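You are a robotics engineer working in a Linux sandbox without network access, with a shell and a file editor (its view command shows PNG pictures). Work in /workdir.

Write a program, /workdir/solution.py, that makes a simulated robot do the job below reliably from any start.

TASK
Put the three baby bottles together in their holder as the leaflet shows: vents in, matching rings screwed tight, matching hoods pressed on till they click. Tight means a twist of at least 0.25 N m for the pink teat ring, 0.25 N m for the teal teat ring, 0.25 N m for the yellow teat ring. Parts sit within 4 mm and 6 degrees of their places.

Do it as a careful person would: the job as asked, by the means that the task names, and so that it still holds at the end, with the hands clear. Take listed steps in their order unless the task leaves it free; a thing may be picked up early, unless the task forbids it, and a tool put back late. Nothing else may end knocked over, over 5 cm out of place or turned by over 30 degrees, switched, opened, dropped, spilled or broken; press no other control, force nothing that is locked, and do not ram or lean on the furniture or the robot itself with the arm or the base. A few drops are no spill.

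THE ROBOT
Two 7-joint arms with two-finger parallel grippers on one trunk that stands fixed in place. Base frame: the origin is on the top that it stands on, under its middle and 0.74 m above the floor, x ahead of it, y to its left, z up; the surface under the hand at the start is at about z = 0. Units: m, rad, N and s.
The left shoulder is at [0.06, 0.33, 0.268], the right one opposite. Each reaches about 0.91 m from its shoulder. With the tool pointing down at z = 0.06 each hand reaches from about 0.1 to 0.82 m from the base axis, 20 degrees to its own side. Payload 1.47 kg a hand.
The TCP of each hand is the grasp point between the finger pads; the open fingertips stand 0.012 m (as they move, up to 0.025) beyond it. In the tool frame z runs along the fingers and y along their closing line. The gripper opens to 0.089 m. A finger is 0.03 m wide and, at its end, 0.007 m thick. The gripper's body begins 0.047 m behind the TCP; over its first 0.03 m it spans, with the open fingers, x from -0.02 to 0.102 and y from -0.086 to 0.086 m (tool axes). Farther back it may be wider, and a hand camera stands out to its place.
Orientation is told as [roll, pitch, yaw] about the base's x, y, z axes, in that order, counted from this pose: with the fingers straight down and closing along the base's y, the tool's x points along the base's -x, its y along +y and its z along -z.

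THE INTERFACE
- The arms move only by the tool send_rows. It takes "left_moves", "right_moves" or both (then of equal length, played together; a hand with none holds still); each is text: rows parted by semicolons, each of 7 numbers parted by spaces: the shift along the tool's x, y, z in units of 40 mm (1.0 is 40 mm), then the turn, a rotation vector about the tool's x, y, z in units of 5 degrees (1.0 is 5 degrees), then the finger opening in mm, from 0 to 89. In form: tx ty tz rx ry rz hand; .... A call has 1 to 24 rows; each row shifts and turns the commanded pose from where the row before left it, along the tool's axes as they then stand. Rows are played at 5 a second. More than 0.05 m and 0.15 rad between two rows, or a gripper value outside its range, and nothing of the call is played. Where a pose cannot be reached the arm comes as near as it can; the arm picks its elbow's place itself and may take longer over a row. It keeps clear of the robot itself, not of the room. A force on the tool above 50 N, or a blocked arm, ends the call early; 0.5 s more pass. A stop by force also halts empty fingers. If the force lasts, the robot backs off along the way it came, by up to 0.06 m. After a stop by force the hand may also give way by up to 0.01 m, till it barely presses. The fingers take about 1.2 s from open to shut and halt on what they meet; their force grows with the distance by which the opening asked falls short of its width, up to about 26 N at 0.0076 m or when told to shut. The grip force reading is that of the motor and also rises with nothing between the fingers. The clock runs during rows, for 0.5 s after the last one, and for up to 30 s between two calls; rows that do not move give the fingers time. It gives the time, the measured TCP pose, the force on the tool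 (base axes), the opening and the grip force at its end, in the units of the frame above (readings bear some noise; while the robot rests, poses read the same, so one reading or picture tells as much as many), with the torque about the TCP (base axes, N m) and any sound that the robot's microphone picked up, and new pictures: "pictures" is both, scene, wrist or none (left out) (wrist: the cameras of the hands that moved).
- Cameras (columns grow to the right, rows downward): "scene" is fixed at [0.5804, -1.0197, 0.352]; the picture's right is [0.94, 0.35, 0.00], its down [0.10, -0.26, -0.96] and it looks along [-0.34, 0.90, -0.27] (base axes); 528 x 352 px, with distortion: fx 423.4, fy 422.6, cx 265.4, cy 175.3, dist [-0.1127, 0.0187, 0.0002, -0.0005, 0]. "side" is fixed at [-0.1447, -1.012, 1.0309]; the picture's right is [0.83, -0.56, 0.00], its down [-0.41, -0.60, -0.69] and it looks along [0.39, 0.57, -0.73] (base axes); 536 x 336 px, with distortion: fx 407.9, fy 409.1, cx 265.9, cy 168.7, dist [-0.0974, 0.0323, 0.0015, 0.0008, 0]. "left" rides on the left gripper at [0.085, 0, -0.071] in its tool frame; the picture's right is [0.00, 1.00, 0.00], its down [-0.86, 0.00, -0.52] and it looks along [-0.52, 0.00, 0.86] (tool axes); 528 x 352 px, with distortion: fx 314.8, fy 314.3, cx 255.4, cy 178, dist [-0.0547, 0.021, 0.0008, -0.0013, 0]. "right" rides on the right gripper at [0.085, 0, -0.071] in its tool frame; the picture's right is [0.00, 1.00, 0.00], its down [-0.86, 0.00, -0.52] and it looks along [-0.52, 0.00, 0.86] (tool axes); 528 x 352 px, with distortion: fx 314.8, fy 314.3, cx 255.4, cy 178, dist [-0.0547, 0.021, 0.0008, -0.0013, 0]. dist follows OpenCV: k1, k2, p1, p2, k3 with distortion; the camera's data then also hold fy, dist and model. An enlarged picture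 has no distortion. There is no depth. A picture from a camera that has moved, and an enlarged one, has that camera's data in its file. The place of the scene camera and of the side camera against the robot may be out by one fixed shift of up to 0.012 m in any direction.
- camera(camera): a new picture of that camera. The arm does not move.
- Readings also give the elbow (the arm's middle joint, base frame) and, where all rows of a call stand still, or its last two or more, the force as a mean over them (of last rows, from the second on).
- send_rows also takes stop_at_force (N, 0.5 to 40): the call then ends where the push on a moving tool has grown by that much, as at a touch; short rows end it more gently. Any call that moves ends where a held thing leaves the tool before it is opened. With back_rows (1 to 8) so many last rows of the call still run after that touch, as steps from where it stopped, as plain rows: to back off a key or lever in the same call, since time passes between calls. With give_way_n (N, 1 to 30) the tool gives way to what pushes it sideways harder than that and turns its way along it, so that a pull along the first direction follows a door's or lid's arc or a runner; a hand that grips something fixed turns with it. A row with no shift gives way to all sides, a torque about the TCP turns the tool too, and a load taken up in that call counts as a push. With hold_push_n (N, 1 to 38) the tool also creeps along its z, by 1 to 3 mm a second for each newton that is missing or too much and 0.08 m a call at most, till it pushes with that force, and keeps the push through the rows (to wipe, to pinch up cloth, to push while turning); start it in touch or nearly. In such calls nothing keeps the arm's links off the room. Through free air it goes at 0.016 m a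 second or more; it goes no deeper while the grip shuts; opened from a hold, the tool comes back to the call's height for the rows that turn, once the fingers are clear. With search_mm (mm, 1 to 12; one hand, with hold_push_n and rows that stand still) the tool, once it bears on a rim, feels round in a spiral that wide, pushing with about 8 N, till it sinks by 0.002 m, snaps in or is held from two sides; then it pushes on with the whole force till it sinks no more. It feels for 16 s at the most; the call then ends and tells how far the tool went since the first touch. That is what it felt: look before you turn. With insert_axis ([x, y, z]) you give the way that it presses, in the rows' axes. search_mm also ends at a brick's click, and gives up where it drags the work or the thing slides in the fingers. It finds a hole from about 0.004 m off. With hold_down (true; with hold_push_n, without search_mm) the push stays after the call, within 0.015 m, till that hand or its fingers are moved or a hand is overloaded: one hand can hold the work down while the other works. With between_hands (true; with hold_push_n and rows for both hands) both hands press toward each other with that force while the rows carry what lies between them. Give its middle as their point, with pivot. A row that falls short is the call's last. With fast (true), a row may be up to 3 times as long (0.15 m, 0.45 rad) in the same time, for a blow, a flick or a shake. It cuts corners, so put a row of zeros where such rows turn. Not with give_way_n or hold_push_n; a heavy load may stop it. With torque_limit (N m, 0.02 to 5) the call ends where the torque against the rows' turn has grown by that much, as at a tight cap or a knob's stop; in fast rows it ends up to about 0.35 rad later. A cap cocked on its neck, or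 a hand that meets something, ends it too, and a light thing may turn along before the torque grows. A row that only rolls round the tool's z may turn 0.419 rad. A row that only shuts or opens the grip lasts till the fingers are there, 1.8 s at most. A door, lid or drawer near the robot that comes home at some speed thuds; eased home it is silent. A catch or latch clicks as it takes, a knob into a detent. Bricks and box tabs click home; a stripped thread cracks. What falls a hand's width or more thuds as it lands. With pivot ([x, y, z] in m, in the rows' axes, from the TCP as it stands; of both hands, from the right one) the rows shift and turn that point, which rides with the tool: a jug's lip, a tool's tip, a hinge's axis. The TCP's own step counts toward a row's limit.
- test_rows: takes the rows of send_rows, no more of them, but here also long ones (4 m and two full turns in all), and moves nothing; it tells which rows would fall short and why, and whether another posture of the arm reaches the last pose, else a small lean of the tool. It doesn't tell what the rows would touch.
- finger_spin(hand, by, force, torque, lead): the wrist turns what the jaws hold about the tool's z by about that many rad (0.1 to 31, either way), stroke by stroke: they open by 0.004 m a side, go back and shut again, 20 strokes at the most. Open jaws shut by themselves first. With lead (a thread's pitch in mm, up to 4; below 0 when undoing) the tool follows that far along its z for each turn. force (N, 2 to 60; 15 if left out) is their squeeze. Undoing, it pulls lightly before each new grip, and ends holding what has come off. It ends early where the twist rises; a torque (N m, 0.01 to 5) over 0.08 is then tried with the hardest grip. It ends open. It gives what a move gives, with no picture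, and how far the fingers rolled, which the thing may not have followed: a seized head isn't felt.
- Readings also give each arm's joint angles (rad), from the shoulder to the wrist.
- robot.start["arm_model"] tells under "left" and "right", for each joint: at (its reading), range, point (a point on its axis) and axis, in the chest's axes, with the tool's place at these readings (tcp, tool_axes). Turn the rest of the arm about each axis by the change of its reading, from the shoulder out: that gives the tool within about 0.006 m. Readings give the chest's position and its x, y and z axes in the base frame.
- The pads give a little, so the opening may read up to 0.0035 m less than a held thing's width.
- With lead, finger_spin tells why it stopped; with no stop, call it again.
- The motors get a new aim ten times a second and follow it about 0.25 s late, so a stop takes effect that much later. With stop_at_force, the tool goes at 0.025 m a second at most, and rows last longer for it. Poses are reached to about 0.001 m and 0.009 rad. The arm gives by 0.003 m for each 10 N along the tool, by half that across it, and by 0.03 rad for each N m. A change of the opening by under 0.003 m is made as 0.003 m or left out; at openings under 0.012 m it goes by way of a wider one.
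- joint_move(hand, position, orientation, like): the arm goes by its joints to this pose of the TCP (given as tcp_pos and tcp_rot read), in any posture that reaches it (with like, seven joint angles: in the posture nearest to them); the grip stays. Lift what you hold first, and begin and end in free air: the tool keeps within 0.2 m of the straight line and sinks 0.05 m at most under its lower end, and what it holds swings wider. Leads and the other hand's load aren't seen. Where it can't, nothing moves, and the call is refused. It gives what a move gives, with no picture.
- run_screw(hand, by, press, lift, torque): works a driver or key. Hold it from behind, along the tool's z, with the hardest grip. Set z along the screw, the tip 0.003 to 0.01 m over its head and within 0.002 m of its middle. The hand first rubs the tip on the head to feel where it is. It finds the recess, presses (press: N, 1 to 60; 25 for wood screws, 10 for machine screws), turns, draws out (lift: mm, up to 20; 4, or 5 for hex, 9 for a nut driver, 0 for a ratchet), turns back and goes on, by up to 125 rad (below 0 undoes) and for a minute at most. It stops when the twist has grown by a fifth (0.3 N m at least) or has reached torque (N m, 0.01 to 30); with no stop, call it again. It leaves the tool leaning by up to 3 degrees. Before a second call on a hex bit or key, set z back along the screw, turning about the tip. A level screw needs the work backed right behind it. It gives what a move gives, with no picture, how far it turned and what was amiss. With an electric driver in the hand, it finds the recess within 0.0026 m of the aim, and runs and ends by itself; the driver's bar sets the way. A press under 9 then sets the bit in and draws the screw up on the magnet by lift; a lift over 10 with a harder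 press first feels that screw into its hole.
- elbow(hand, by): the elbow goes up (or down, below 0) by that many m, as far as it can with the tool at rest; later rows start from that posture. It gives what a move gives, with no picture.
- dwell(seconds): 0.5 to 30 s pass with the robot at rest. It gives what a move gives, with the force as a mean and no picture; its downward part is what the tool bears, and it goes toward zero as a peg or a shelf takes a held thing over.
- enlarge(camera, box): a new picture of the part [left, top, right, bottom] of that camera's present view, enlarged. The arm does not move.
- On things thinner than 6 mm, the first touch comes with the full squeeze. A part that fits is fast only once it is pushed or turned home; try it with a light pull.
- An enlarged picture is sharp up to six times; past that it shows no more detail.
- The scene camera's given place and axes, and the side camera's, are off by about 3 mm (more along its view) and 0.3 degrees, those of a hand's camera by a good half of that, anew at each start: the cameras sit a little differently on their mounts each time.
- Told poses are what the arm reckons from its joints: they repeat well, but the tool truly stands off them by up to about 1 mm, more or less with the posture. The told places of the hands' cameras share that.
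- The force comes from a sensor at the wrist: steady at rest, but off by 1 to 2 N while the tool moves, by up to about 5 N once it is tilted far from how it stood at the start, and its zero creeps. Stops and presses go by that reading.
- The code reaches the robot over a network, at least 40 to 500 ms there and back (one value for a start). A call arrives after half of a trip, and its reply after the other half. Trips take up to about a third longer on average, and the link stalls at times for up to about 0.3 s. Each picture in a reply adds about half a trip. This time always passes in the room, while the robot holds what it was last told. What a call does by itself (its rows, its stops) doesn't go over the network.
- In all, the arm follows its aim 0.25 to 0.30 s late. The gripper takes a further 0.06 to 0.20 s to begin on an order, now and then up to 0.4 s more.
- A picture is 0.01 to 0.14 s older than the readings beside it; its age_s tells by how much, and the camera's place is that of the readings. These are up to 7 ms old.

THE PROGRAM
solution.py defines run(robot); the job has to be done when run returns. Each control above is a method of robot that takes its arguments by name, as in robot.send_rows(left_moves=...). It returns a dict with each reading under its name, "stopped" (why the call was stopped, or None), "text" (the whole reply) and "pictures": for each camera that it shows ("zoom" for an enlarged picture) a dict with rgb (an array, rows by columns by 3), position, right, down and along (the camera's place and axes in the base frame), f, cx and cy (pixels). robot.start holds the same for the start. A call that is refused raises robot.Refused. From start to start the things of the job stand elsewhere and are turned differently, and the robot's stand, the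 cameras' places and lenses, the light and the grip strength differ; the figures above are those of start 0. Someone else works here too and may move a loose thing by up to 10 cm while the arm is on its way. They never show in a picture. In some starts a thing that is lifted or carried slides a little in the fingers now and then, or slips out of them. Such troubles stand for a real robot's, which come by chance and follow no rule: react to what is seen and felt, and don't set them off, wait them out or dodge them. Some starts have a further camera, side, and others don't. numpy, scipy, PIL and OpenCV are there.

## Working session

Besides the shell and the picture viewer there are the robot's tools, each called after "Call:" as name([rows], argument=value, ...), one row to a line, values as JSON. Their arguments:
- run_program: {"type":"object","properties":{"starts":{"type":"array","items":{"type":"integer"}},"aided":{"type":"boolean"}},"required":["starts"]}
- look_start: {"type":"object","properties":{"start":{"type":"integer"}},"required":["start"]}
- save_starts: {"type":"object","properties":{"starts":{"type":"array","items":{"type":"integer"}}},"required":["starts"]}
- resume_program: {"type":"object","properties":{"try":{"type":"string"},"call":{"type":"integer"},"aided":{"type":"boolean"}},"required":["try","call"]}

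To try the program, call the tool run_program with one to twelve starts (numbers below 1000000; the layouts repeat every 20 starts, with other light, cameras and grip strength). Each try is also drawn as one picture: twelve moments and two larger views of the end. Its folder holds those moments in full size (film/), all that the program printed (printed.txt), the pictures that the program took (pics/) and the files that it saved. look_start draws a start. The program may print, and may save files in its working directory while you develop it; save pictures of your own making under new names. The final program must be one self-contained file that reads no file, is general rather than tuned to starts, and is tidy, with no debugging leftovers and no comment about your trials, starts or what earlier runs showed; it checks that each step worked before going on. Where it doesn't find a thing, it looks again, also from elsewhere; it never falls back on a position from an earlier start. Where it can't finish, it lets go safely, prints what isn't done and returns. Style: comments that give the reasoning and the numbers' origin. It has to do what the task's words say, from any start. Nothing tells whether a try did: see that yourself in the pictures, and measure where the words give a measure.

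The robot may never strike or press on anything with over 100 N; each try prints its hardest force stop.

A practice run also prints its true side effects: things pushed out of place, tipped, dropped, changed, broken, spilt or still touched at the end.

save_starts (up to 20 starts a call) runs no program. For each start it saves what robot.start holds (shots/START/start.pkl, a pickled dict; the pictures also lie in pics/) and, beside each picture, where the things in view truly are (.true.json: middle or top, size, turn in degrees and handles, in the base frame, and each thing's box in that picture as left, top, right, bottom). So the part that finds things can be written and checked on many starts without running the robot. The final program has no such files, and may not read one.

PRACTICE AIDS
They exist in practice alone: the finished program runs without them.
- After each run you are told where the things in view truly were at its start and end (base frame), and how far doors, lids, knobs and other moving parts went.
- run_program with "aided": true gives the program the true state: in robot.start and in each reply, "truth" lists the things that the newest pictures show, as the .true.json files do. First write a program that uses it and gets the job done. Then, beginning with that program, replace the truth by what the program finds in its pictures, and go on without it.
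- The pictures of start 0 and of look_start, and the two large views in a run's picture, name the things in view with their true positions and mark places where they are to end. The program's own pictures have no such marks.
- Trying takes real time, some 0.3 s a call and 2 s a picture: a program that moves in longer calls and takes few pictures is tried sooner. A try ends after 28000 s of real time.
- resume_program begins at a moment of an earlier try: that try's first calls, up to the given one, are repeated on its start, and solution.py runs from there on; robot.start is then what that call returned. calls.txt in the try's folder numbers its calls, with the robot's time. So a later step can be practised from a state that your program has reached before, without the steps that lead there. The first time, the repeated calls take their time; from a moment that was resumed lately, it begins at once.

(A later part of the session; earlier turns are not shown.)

View /workdir/out/rv.png

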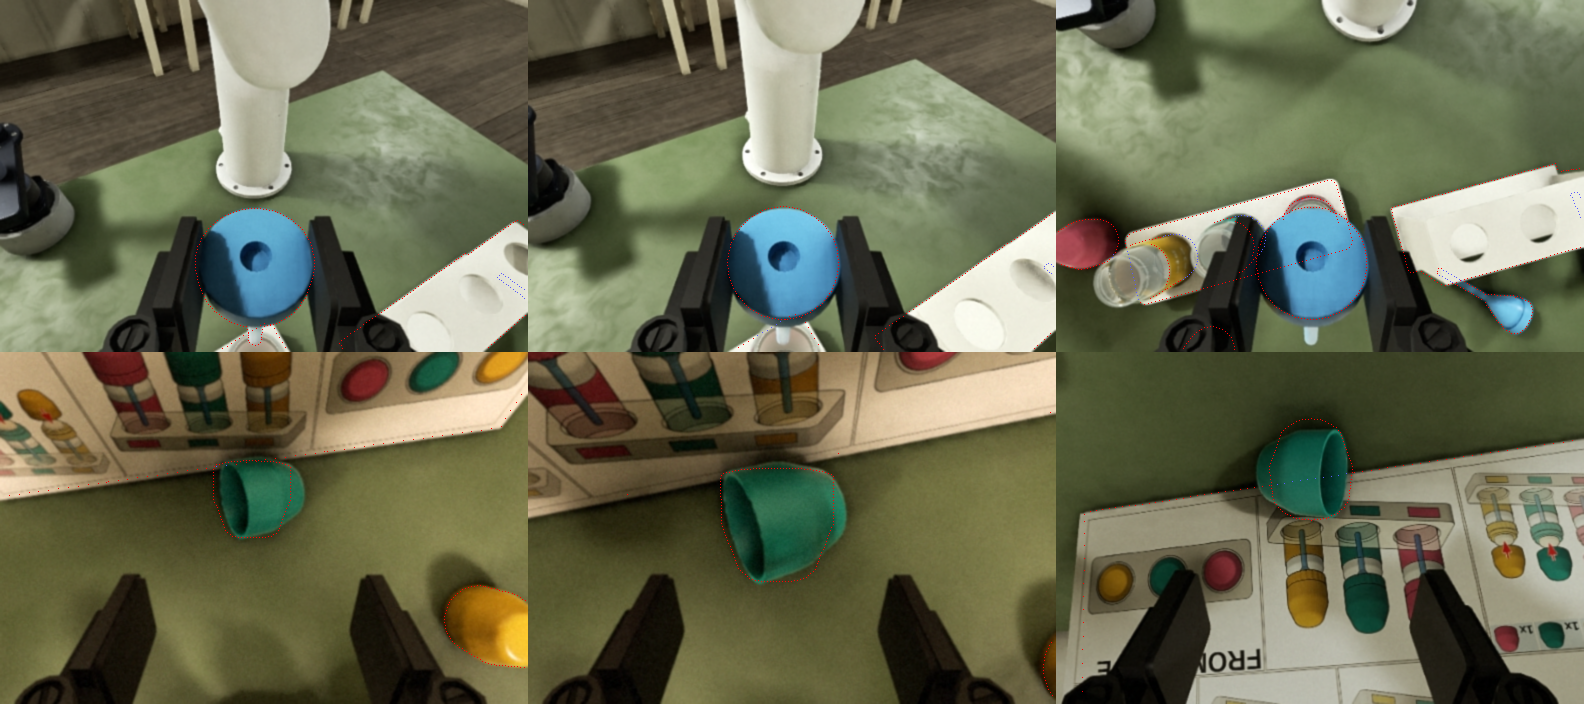

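```bash
cd /workdir && wc -l src/*.py && cat src/10_geometry.py src/20_arms.py
```

```text
    68 src/10_geometry.py
   179 src/20_arms.py
   251 src/30_things.py
   386 src/40_vision.py
   309 src/50_motion.py
   257 src/60_eyes.py
   270 src/70_plans.py
   345 src/80_job.py
  2065 total
import itertools
from collections import Counter, namedtuple

import numpy as np
import cv2
from scipy.spatial.transform import Rotation

# ----------------------------------------------------------------------------- geometry

UP = np.array([0.0, 0.0, 1.0])
TOOL_DOWN = np.diag([-1.0, 1.0, -1.0])  # the tool's axes at roll = pitch = yaw = 0
HANDS = ("left", "right")


def other(hand):
    return "right" if hand == "left" else "left"


def norm(v):
    return np.linalg.norm(v, axis=-1)


def unit(v):
    v = np.asarray(v, float)
    return v / np.maximum(norm(v), 1e-12)[..., None]


def turn(vector):
    """Rotation matrix of a rotation vector."""
    return Rotation.from_rotvec(vector).as_matrix()


def turn_between(Ra, Rb):
    """Rotation vector, in Ra's own axes, that takes Ra to Rb."""
    return Rotation.from_matrix(np.swapaxes(Ra, -1, -2) @ Rb).as_rotvec()


def heading(angle):
    """Level unit vector."""
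    angle = np.asarray(angle, float)
    return np.stack([np.cos(angle), np.sin(angle), np.zeros_like(angle)], -1)


def angle_between(a, b):
    return np.arccos(np.clip(np.sum(unit(a) * unit(b), -1), -1, 1))


def wrap(angle):
    return (angle + np.pi) % (2 * np.pi) - np.pi


def frame_about(axis):
    """Axes whose z is the given one and whose y is level."""
    z = unit(axis)
    y = np.cross(UP, z)
    y = unit(y) if norm(y) > 1e-6 else np.array([0.0, 1.0, 0.0])
    return np.column_stack([np.cross(y, z), y, z])


def axes_from_xz(x, z):
    return np.stack([x, np.cross(z, x), z], -1)


def box_distance(points, centre, axes, half):
    d = np.abs((points - centre) @ axes) - half
    return norm(np.maximum(d, 0)) + np.minimum(d.max(-1), 0)


# ----------------------------------------------------------------------------- the robot's body

# The right arm as spheres (link, x, y, z, radius), from its foot and with all joints at zero,
# laid over pictures of it. The left arm is its mirror image.
ARM_SPHERES = np.array([
    (0, 0, 0, -0.022, 0.068), (0, 0, 0, 0.04, 0.054), (0, 0, 0, 0.08, 0.054), (0, 0, 0, 0.12, 0.054),
    (0, 0, 0, 0.16, 0.054), (0, -0.085, 0, 0.035, 0.035),
    (1, 0, 0, 0.21, 0.054), (1, 0, 0, 0.268, 0.056), (1, 0, 0.035, 0.268, 0.056),
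    (2, 0, 0.085, 0.268, 0.055), (2, 0, 0.085, 0.32, 0.05), (2, 0, 0.075, 0.37, 0.052),
    (2, 0, 0.03, 0.385, 0.054), (2, 0, 0, 0.40, 0.056), (2, 0, 0, 0.455, 0.052),
    (3, 0.015, 0, 0.51, 0.054), (3, 0.0525, 0, 0.561, 0.054), (3, 0.0525, -0.03, 0.561, 0.052),
    (4, 0.0525, -0.085, 0.561, 0.048), (4, 0.02, -0.075, 0.60, 0.046), (4, -0.02, -0.035, 0.63, 0.05),
    (4, -0.025, 0, 0.675, 0.047), (4, -0.025, 0, 0.725, 0.044),
    (5, -0.025, 0, 0.775, 0.043), (5, -0.025, -0.035, 0.815, 0.042), (5, -0.025, -0.06, 0.86, 0.038),
    (5, -0.025, -0.058, 0.9035, 0.043),
    (6, -0.025, 0, 0.9035, 0.045), (6, -0.06, 0, 0.9035, 0.043), (6, -0.101, 0, 0.905, 0.047),
    (6, -0.101, 0, 0.945, 0.043), (7, -0.101, 0, 0.985, 0.044)])

CAMERA_AT = np.array([0.085, 0.0, -0.071])  # the hand camera in the tool frame, as specified
CAMERA_AXES = np.column_stack([(0, 1, 0), unit((-0.86, 0, -0.52)), unit((-0.52, 0, 0.86))])
FULLY_OPEN = 0.089
JOINT_WEIGHTS = np.array([1.5, 1.5, 1.0, 1.0, 0.6, 0.6, 0.35])  # how much of the arm each joint swings


def finger_reach(opening):
    """How far the fingertips stand beyond the TCP. They swing on 55 mm links, which gives the
    specified 12 mm when open and 25 mm at the most."""
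    return np.sqrt(0.055 ** 2 - (opening / 2 - 0.009) ** 2) - 0.030


def hand_spheres(opening):
    """The gripper as spheres (x, y, z, radius) in the tool frame."""
    tip, pad = finger_reach(opening), opening / 2
    # The knuckle's corner lies 50 mm from its hinge, 0.45 rad outside the link to the finger.
    link = np.arctan2(pad - 0.009, tip + 0.030) + 0.45
    hinge, boss = np.array([0.035, -0.091]), np.array([pad + 0.026, tip - 0.061])
    corner = hinge + 0.050 * np.array([np.sin(link), np.cos(link)])
    pads, rest = [], []
    for side in (-1, 1):
        for x in (-0.0122, -0.004, 0.004, 0.0122):
            pads.append((x, side * (pad + 0.0035), tip - 0.0035, 0.004))
        for back in (0.011, 0.02, 0.029, 0.037):
            pads += [(x, side * (pad + 0.006), tip - back, 0.006) for x in (-0.0105, 0, 0.0105)]
        for x in (-0.008, 0.008):
            rest += [(x, side * (pad + 0.011), tip - 0.046, 0.009), (x, side * boss[0], boss[1], 0.009),
                     (x, side * (pad / 2 + 0.0155), tip / 2 - 0.061, 0.008)]
        for y, z in (corner, (corner + boss) / 2, (corner + hinge) / 2):
            rest.append((0, side * y, z, 0.009))
    rest += [(x, y, -0.060, 0.015) for x in (-0.012, 0.012) for y in (-0.037, -0.013, 0.013, 0.037)]
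    rest += [(0, y, -0.085, 0.031) for y in (-0.024, 0, 0.024)]
    rest += [(0, y, -0.118, 0.037) for y in (-0.02, 0.02)] + [(0, 0, -0.150, 0.044)]
    rest += [(-0.043, 0, z, 0.021) for z in (-0.099, -0.119)]  # the box on the gripper's back
    rest += [(0.092, 0, -0.083, 0.021), (0.072, 0, -0.103, 0.010), (0.058, 0, -0.116, 0.010),
             (0.044, 0, -0.128, 0.010)]  # the camera and its bracket
    return np.array(pads + rest)


def camera_poses(place, along, rolls):
    """Tool poses that put the hand camera at a place, looking along a direction. At roll 0 the
    picture's bottom, where the fingers show, is its far side."""
    along = unit(along)
    right = unit(np.cross(UP, along))
    right = right * np.cos(rolls)[:, None] + np.cross(along, right) * np.sin(rolls)[:, None]
    R = axes_from_xz(right, np.broadcast_to(along, right.shape)) @ CAMERA_AXES.T
    return place - R @ CAMERA_AT, R


class Arm:
    """Kinematics of one arm, for many postures at once."""

    def __init__(self, model, chest):
        self.limits = np.array(model["range"], float)
        self._set_joints(np.array(model["point"]) + chest, unit(model["axis"]))
        self.tcp = np.array(model["tcp"]) + chest
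        self.tool = Rotation.from_matrix(np.array(model["tool_axes"]).T).as_matrix()
        # The model is given at the start's posture: carry it back to all joints at zero.
        self.tcp, self.tool, points, axes = (a[0] for a in self._chain(-np.array([model["at"]])))
        self._set_joints(points, axes)
        self.foot = self.points[0] * [1, 1, 0]
        self.side = np.sign(self.foot[1])  # +1 for the left arm
        self.link = ARM_SPHERES[:, 0].astype(int)
        self.centres = self.foot + ARM_SPHERES[:, 1:4] * [1, -self.side, 1]
        self.radii = ARM_SPHERES[:, 4]

    def _set_joints(self, points, axes):
        self.points, self.axes = points, axes
        self.cross = np.array([np.cross(np.eye(3), a) for a in axes])

    def _links(self, q):
        """Each link's turn and shift from the zero posture."""
        R, t = [np.tile(np.eye(3), (len(q), 1, 1))], [np.zeros((len(q), 3))]
        sin, cos = np.sin(q)[..., None, None], np.cos(q)[..., None, None]
        for j, K in enumerate(self.cross):
            joint = R[j] @ self.points[j] + t[j]
            R.append(R[j] @ (np.eye(3) + sin[:, j] * K + (1 - cos[:, j]) * (K @ K)))
            t.append(joint - R[-1] @ self.points[j])
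        return np.stack(R, 1), np.stack(t, 1)

    def _chain(self, q):
        R, t = self._links(q)
        points = np.einsum("njab,jb->nja", R[:, :7], self.points) + t[:, :7]
        axes = np.einsum("njab,jb->nja", R[:, :7], self.axes)
        return R[:, 7] @ self.tcp + t[:, 7], R[:, 7] @ self.tool, points, axes

    def pose(self, q):
        p, R = self._chain(np.atleast_2d(q))[:2]
        return (p, R) if np.ndim(q) == 2 else (p[0], R[0])

    def spheres(self, q, on_tool):
        """Centres of the arm's spheres, then of those that ride on the tool, and all radii."""
        R, t = self._links(np.atleast_2d(q))
        arm = np.einsum("nsab,sb->nsa", R[:, self.link], self.centres) + t[:, self.link]
        at_zero = self.tcp + on_tool[:, :3] @ self.tool.T
        hand = at_zero @ np.swapaxes(R[:, 7], 1, 2) + t[:, 7, None]
        return np.concatenate([arm, hand], 1), np.concatenate([self.radii, on_tool[:, 3]])

    def follow(self, p, R, q, steps=6, swivel=1.0):
        """Least joint motion from postures q to poses (p, R), which is how the arm follows rows.
        A small swivel keeps joint 3, and with it the elbow's lean. Also tells which got there."""
        q, weight = np.array(q, float), np.array([1, 1, swivel, 1, 1, 1, 1.0])
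        for step in range(steps + 1):
            at, axes_now, points, axes = self._chain(q)
            miss = Rotation.from_matrix(R @ np.swapaxes(axes_now, 1, 2)).as_rotvec()
            miss = np.hstack([p - at, 0.3 * miss])  # 0.3 m makes turns comparable to shifts
            if step == steps or norm(miss).max() < 2e-5:
                return q, norm(miss) < 5e-4
            J = np.concatenate([np.cross(axes, at[:, None] - points), 0.3 * axes], 2) * weight[:, None]
            gain = np.linalg.solve(np.swapaxes(J, 1, 2) @ J + 2e-5 * np.eye(6), miss[..., None])
            dq = (J @ gain)[..., 0] * weight
            q += dq * np.minimum(1, 0.5 / np.maximum(np.abs(dq).max(1), 1e-9))[:, None]

    def solve(self, p, R, swivels=(0.0,), flips=(1,)):
        """Elbow-up postures for the poses (p, R): (postures, index of each one's pose)."""
        index = np.tile(np.arange(len(p)), len(swivels) * len(flips))
        swivel = np.repeat(swivels, len(p) * len(flips))
        flip = np.tile(np.repeat(flips, len(p)), len(swivels))
        p, R = p[index], R[index]
        # First guess: a two-link arm reaches the wrist, and the wrist turns as a ball joint.
        upper, fore = self.points[3] - self.points[1], self.points[5] - self.points[3]
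        a, b, lean_a, lean_b = norm(upper), norm(fore), np.arctan2(*upper[::2]), np.arctan2(*fore[::2])
        offset = self.tool.T @ (self.points[5] - self.tcp)
        sense = self.axes[0, 2]
        q = np.zeros((len(p), 7))
        q[:, 2] = swivel
        beside = np.zeros((len(p), 3))
        for _ in range(3):
            wrist = p + R[:, :, 2] * offset[2] + beside - self.points[1]
            far = np.clip(norm(wrist), abs(a - b) + 0.02, a + b - 0.002)
            q[:, 1] = (np.arctan2(norm(wrist[:, :2]), wrist[:, 2]) - lean_a
                       - np.arccos((a * a + far * far - b * b) / (2 * a * far)))
            q[:, 3] = np.pi - np.arccos((a * a + b * b - far * far) / (2 * a * b)) + lean_a - lean_b
            q[:, 0], q[:, 4:] = 0, 0
            reached = self._chain(q)[2][:, 5] - self.points[1]
            q[:, 0] = sense * (np.arctan2(wrist[:, 1], wrist[:, 0]) - np.arctan2(reached[:, 1], reached[:, 0]))
            M = np.swapaxes(self._links(q)[0][:, 4], 1, 2) @ R @ self.tool.T
            q[:, 4] = sense * np.arctan2(flip * M[:, 1, 2], flip * M[:, 0, 2])
            q[:, 5] = flip * np.arccos(np.clip(M[:, 2, 2], -1, 1))
            q[:, 6] = sense * np.arctan2(flip * M[:, 2, 1], -flip * M[:, 2, 0])
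            points = self._chain(q)[2]
            beside = points[:, 5] - points[:, 6]
            beside -= R[:, :, 2] * np.sum(beside * R[:, :, 2], 1)[:, None]
        q, good = self.follow(p, R, q, steps=14, swivel=0.2)
        q[:, ::2] = wrap(q[:, ::2])
        good &= self.room(q) > 0
        return q[good], index[good]

    def elbow_rise(self, q):
        """The upward share of the direction in which the elbow stands off the line from shoulder to wrist."""
        shoulder, elbow, wrist = np.swapaxes(self._chain(q)[2][:, 1::2], 0, 1)
        line = unit(wrist - shoulder)
        return unit(np.cross(line, np.cross(elbow - shoulder, line)))[:, 2]

    def room(self, q):
        """How far the joints stay from their limits, less a reserve: at a limit the arm would
        swing its elbow instead. The reserve is largest for the rolling joints, which drift most."""
        reserve = np.array([0.15, 0.12, 0.15, 0.05, 0.2, 0.12, 0.25])
        return (np.minimum(q - self.limits[:, 0], self.limits[:, 1] - q) - reserve).min(-1)
```

```bash
cd /workdir && cat src/30_things.py
```

```text
# ----------------------------------------------------------------------------- the things of the job

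# What a pixel may show. OWN stands for a part's own colour, RIM for the strip round its outline.
UNKNOWN, TABLE, PLAIN, CLEAR, OWN, RIM = range(6)
PAINT = {"pink": 6, "teal": 7, "yellow": 8, "blue": 9}
COLOURS = ("pink", "teal", "yellow")


class Shape:
    """A solid of revolution. Its z runs up its axis, from its lowest point as it is assembled.
    pieces: convex slices, each (its look, [(z, radius), ...]), measured in enlarged pictures.
    waist: where the pads take it: its z and its width there, how far that lies in from the
        fingertips at most, and how far below it they may reach without touching the table.
    rests: the tilts, in degrees, at which it can lie on the table.
    seat: the height of its lowest point when it has been set in its place on the holder.
    entry: from how far above that it can meet anything on its way in."""

    CELL, SPAN = 0.0005, 0.07

    def __init__(self, name, pieces, waist, rests, seat, entry):
        self.name, self.waist, self.rests, self.seat, self.entry = name, waist, np.radians(rests), seat, entry
        around = heading(np.arange(32) * np.pi / 16)
        self.pieces = [(look, np.vstack([r * around + z * UP for z, r in rings])) for look, rings in pieces]
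        self.profile = np.vstack([rings for _, rings in pieces])
        self.height, self.radius = self.profile.max(0)
        self.bound = np.hypot(self.height / 2, self.radius)
        # Signed distances in the half plane (z, radius), as a table.
        rows, cols = int((self.height + 2 * self.SPAN) / self.CELL), int((self.radius + self.SPAN) / self.CELL)
        z, r = np.arange(rows) * self.CELL - self.SPAN, np.arange(cols) * self.CELL
        inside = (r < self.radius_at(z)[:, None]).astype(np.uint8)
        self.table = self.CELL * (cv2.distanceTransform(1 - inside, cv2.DIST_L2, 5)
                                  - cv2.distanceTransform(inside, cv2.DIST_L2, 5))

    def radius_at(self, z):
        return np.interp(z, *self.profile.T, left=0, right=0)

    def lowest(self, tilt):
        """Height of its lowest point over its base point."""
        return (self.profile @ [np.cos(tilt), -np.sin(tilt)]).min()


BOTTLE = Shape("bottle", [(OWN, [(0, 0.0255), (0.003, 0.028), (0.080, 0.028)]),
                          (CLEAR, [(0.080, 0.0275), (0.093, 0.027), (0.106, 0.0215)]),
                          (CLEAR, [(0.106, 0.0215), (0.118, 0.0215)])],
               waist=(0.078, 0.056, 0.0145, 1), rests=(0, 90, 180), seat=0.008, entry=0.024)
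VENT = Shape("vent", [(OWN, [(0, 0.004), (0.061, 0.004)]),
                      (OWN, [(0.061, 0.004), (0.087, 0.0185), (0.094, 0.0185)]),
                      (OWN, [(0.094, 0.021), (0.103, 0.021)])],
             waist=(0.0985, 0.042, 0.009, 1), rests=(79, 10, 180), seat=0.032, entry=0.094)
RING = Shape("teat ring", [(OWN, [(0, 0.0285), (0.0145, 0.0285)]),
                           (OWN, [(0.0145, 0.0258), (0.023, 0.026), (0.0255, 0.024)]),
                           (PLAIN, [(0.0255, 0.0185), (0.032, 0.0185), (0.043, 0.007)]),
                           (PLAIN, [(0.043, 0.006), (0.057, 0.006), (0.0605, 0.003)])],
             waist=(0.011, 0.057, 0.008, 0.008), rests=(0, 90, 120), seat=0.1185, entry=0.017)
HOOD = Shape("hood", [(OWN, [(0, 0.0288), (0.024, 0.0288), (0.0475, 0.0197), (0.0515, 0.015)])],
             waist=(0.016, 0.0575, 0.0115, 0.012), rests=(0, 90, 112, 180), seat=0.130, entry=0.02)
SHAPES = (BOTTLE, VENT, RING, HOOD)  # in the leaflet's order
RING_HOME = 0.1135  # the height of a ring's foot once it is screwed down


class Part:
    """A bottle, vent, ring or hood, and where it is believed to be."""

    def __init__(self, shape, colour, base=(0, 0, 0), axis=UP):
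        self.shape, self.colour, self.paint = shape, colour, PAINT[colour]
        self.base, self.axis = np.array(base, float), unit(axis)
        self.paints, self.hollow = [self.paint], shape is BOTTLE
        self.seen = False  # is its place known?
        self.resting = True  # does it rest on something level, in one of its usual ways?
        self.fast = False  # has it been screwed tight or clicked on?
        self.pinch = np.zeros(3)  # along which line it is squeezed oval, and by what share of its width

    def __str__(self):
        return f"{self.colour} {self.shape.name}"

    def at(self, z):
        return self.base + z * self.axis

    @property
    def middle(self):
        return self.at(self.shape.height / 2)

    @property
    def tilt(self):
        return angle_between(self.axis, UP)

    def copy(self, base=None, axis=None):
        return Part(self.shape, self.colour, self.base if base is None else base, self.axis if axis is None else axis)

    def rested(self, tilt, towards=0.0, spot=(0, 0, 0)):
        """A copy that rests on the table with its middle over a spot."""
        axis = heading(towards) * np.sin(tilt) + UP * np.cos(tilt)
        return self.copy(spot - axis * [1, 1, 0] * self.shape.height / 2 - UP * self.shape.lowest(tilt), axis)

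    def spheres(self):
        """Spheres (x, y, z, radius) on its axis that cover it."""
        shape, z = self.shape, np.linspace(0.008, self.shape.height - 0.008, 7)
        radii = np.maximum(shape.radius_at(z - 0.006), shape.radius_at(z + 0.006)) + 0.001
        return np.column_stack([self.base + z[:, None] * self.axis, radii])

    def put(self, like):
        self.base, self.axis, self.resting, self.seen = like.base.copy(), like.axis.copy(), like.resting, True

    def move(self, shift, spin=(0, 0, 0)):
        """Shift it, and spin it about its middle."""
        middle, self.axis = self.middle + shift, turn(spin) @ self.axis
        self.base = middle - self.axis * self.shape.height / 2

    def freedom(self):
        """How far a fit may shift and turn it: axes, and the six spreads along and about them.
        What stands flat keeps its height and stays level."""
        axes = frame_about(self.axis)
        axes = axes_from_xz(np.cross(axes[:, 1], UP), UP)
        if not self.resting:
            return axes, [0.02, 0.02, 0.02, 0.3, 0.3, 0.3]
        if abs(self.axis[2]) > 0.9999:
            return axes, [0.03, 0.03, 0.0002, 1e-5, 1e-5, 1e-5]
        return axes, [0.03, 0.03, 0.002, 0.02 + 0.2 * self.axis[2] ** 2, 0.04, 0.6]

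    def pieces(self):
        axes = frame_about(self.axis)
        axes -= np.outer(self.pinch, unit(self.pinch) @ axes)
        return [(self.paint if look == OWN else look, self.base + points @ axes.T) for look, points in self.shape.pieces]

    def distance(self, points):
        shape = self.shape
        out = norm(points - self.middle) - shape.bound
        near = out < shape.SPAN
        d = points[near] - self.base
        z = d @ self.axis
        row = np.clip((z + shape.SPAN) / shape.CELL + 0.5, 0, len(shape.table) - 1).astype(int)
        col = np.minimum(norm(d - z[:, None] * self.axis) / shape.CELL + 0.5, shape.table.shape[1] - 1)
        out[near] = np.maximum(out[near], shape.table[row, col.astype(int)])
        return out


class Hold(Part):
    """A part as it sits at the fingers, placed in the tool's frame. Its axis leans from the tool's
    -z towards the camera by lean, and its point at height z lies at (x, depth) in that frame."""

    def __init__(self, part, lean, z, x, depth, width):
        axis = np.array([np.sin(lean), 0, -np.cos(lean)])
        super().__init__(part.shape, part.colour, np.array([x, 0, depth]) - z * axis, axis)
        self.part, self.lean, self.z, self.width = part, lean, z, width

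    @classmethod
    def by_waist(cls, part, lean):
        """A leaning finger's lower corner would meet the table before a low waist lay on the pad.
        The waist is then shifted towards that corner, 15 mm from the pad's middle."""
        z, width, inset, room = part.shape.waist
        sin, cos = max(abs(np.sin(lean)), 0.01), max(np.cos(lean), 0.3)
        across = np.clip(0.015 - 0.4 * room / sin, 0, 0.009)
        inset = np.clip((room - (0.015 - across) * sin) / cos, 0.005, inset)
        return cls(part, lean, z, -np.sign(lean) * across, finger_reach(width) - inset, width)

    @classmethod
    def by_tube(cls, vent, lean):
        """A lying vent by its 8 mm tube, near the pads' lower corner, which has to clear the table."""
        across = 0.010 * np.clip(4 * (vent.tilt - abs(lean)), -1, 1)
        return cls(vent, lean, 0.045, np.sign(lean) * across, finger_reach(0.008) - 0.005, 0.008)

    def tool_poses(self, part, spins):
        """The parts are round, so the tool may stand at any spin about a part's axis."""
        R = frame_about(part.axis) @ turn(UP * spins[:, None]) @ frame_about(self.axis).T
        return part.base - R @ self.base, R

    def tool_pose(self, part, near):
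        """Of these poses, the one whose axes are nearest to the given ones."""
        now = near @ self.axis
        R = turn(unit(np.cross(now, part.axis)) * angle_between(now, part.axis)) @ near
        return part.base - R @ self.base, R

    def carried(self, p, R, slide=0.006):
        """The part in the room when the tool is at (p, R). It can slide and swing in the pads'
        plane; out of it, it only seems to move, by the camera's own error."""
        part = self.copy(p + R @ self.base, R @ self.axis)
        part.pinch = R @ self.pinch
        part.freedom = lambda: (R, [slide, 0.0005, slide, 0.005, slide / 0.03, 0.005])
        return part


class Fixture:
    """A white thing made of boxes that stands level. Its x runs along its length.
    BOXES: (middle, half sizes, lean about x), measured in pictures; it is searched for by the first."""

    BOXES, CORNER = (), 0.0
    YAWS, NEAREST = (0, 180), 0.05  # it is searched for at these turns (degrees), from this x on
    SUPPORT = 0.4  # the share of its outline that has to show; a likeness elsewhere has less
    paint, paints, hollow = PLAIN, (), True

    def __init__(self, place=(0, 0), yaw=0.0):
        self.base, self.yaw = np.array([place[0], place[1], 0.0]), yaw

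    def __str__(self):
        return type(self).__name__.lower()

    @property
    def middle(self):
        return self.base

    @property
    def axes(self):
        return turn(UP * self.yaw)

    def to_world(self, points):
        return self.base + np.asarray(points, float) @ self.axes.T

    def move(self, shift, spin=(0, 0, 0)):
        self.base, self.yaw = self.base + shift * np.array([1, 1, 0]), self.yaw + spin[2]

    def freedom(self):
        return np.eye(3), [0.03, 0.03, 1e-5, 1e-5, 1e-5, 0.2]

    def boxes(self):
        axes = self.axes
        return [(self.base + axes @ middle, axes @ turn([lean, 0, 0]), np.array(half)) for middle, half, lean in self.BOXES]

    def pieces(self):
        arc = heading((np.arange(16) + 0.5) * np.pi / 8)
        signs = np.vstack([np.sign(arc) + UP, np.sign(arc) - UP])
        return [(PLAIN, middle + (signs * (half - self.CORNER * (1 - UP)) + self.CORNER * np.vstack([arc, arc])) @ axes.T)
                for middle, axes, half in self.boxes()]

    def distance(self, points):
        return np.min([box_distance(points, *box) for box in self.boxes()], 0)


class Holder(Fixture):
    BOXES, CORNER = [((0, 0, 0.016), (0.128, 0.042, 0.016), 0)], 0.01
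    WELLS = (-0.086, 0.0, 0.086)
    paints = [PAINT[colour] for colour in COLOURS]  # on its labels
    order = None  # the colours of its wells, once the labels are read

    def well(self, colour):
        return self.to_world([self.WELLS[self.order.index(colour)], 0, 0])


class Stand(Fixture):
    BOXES = [((0, 0, 0.101), (0.107, 0.032, 0.002), 0), ((0, 0, 0.002), (0.11, 0.042, 0.002), 0),
             ((-0.105, 0, 0.052), (0.002, 0.032, 0.05), 0), ((0.105, 0, 0.052), (0.002, 0.032, 0.05), 0)]


class Leaflet(Fixture):
    BOXES = [((0, 0, 0.002), (0.21, 0.0965, 0.002), 0), ((0, -0.003, 0.1325), (0.21, 0.002, 0.161), -0.61)]
    YAWS, NEAREST, SUPPORT = (-120, -58), 0.4, 0.3  # it faces the robot; its back is against a white wall

    def wall_distance(self, points):
        """The leaflet stands with its back to a wall."""
        return self.base[0] + 0.08 - points[..., 0]
```

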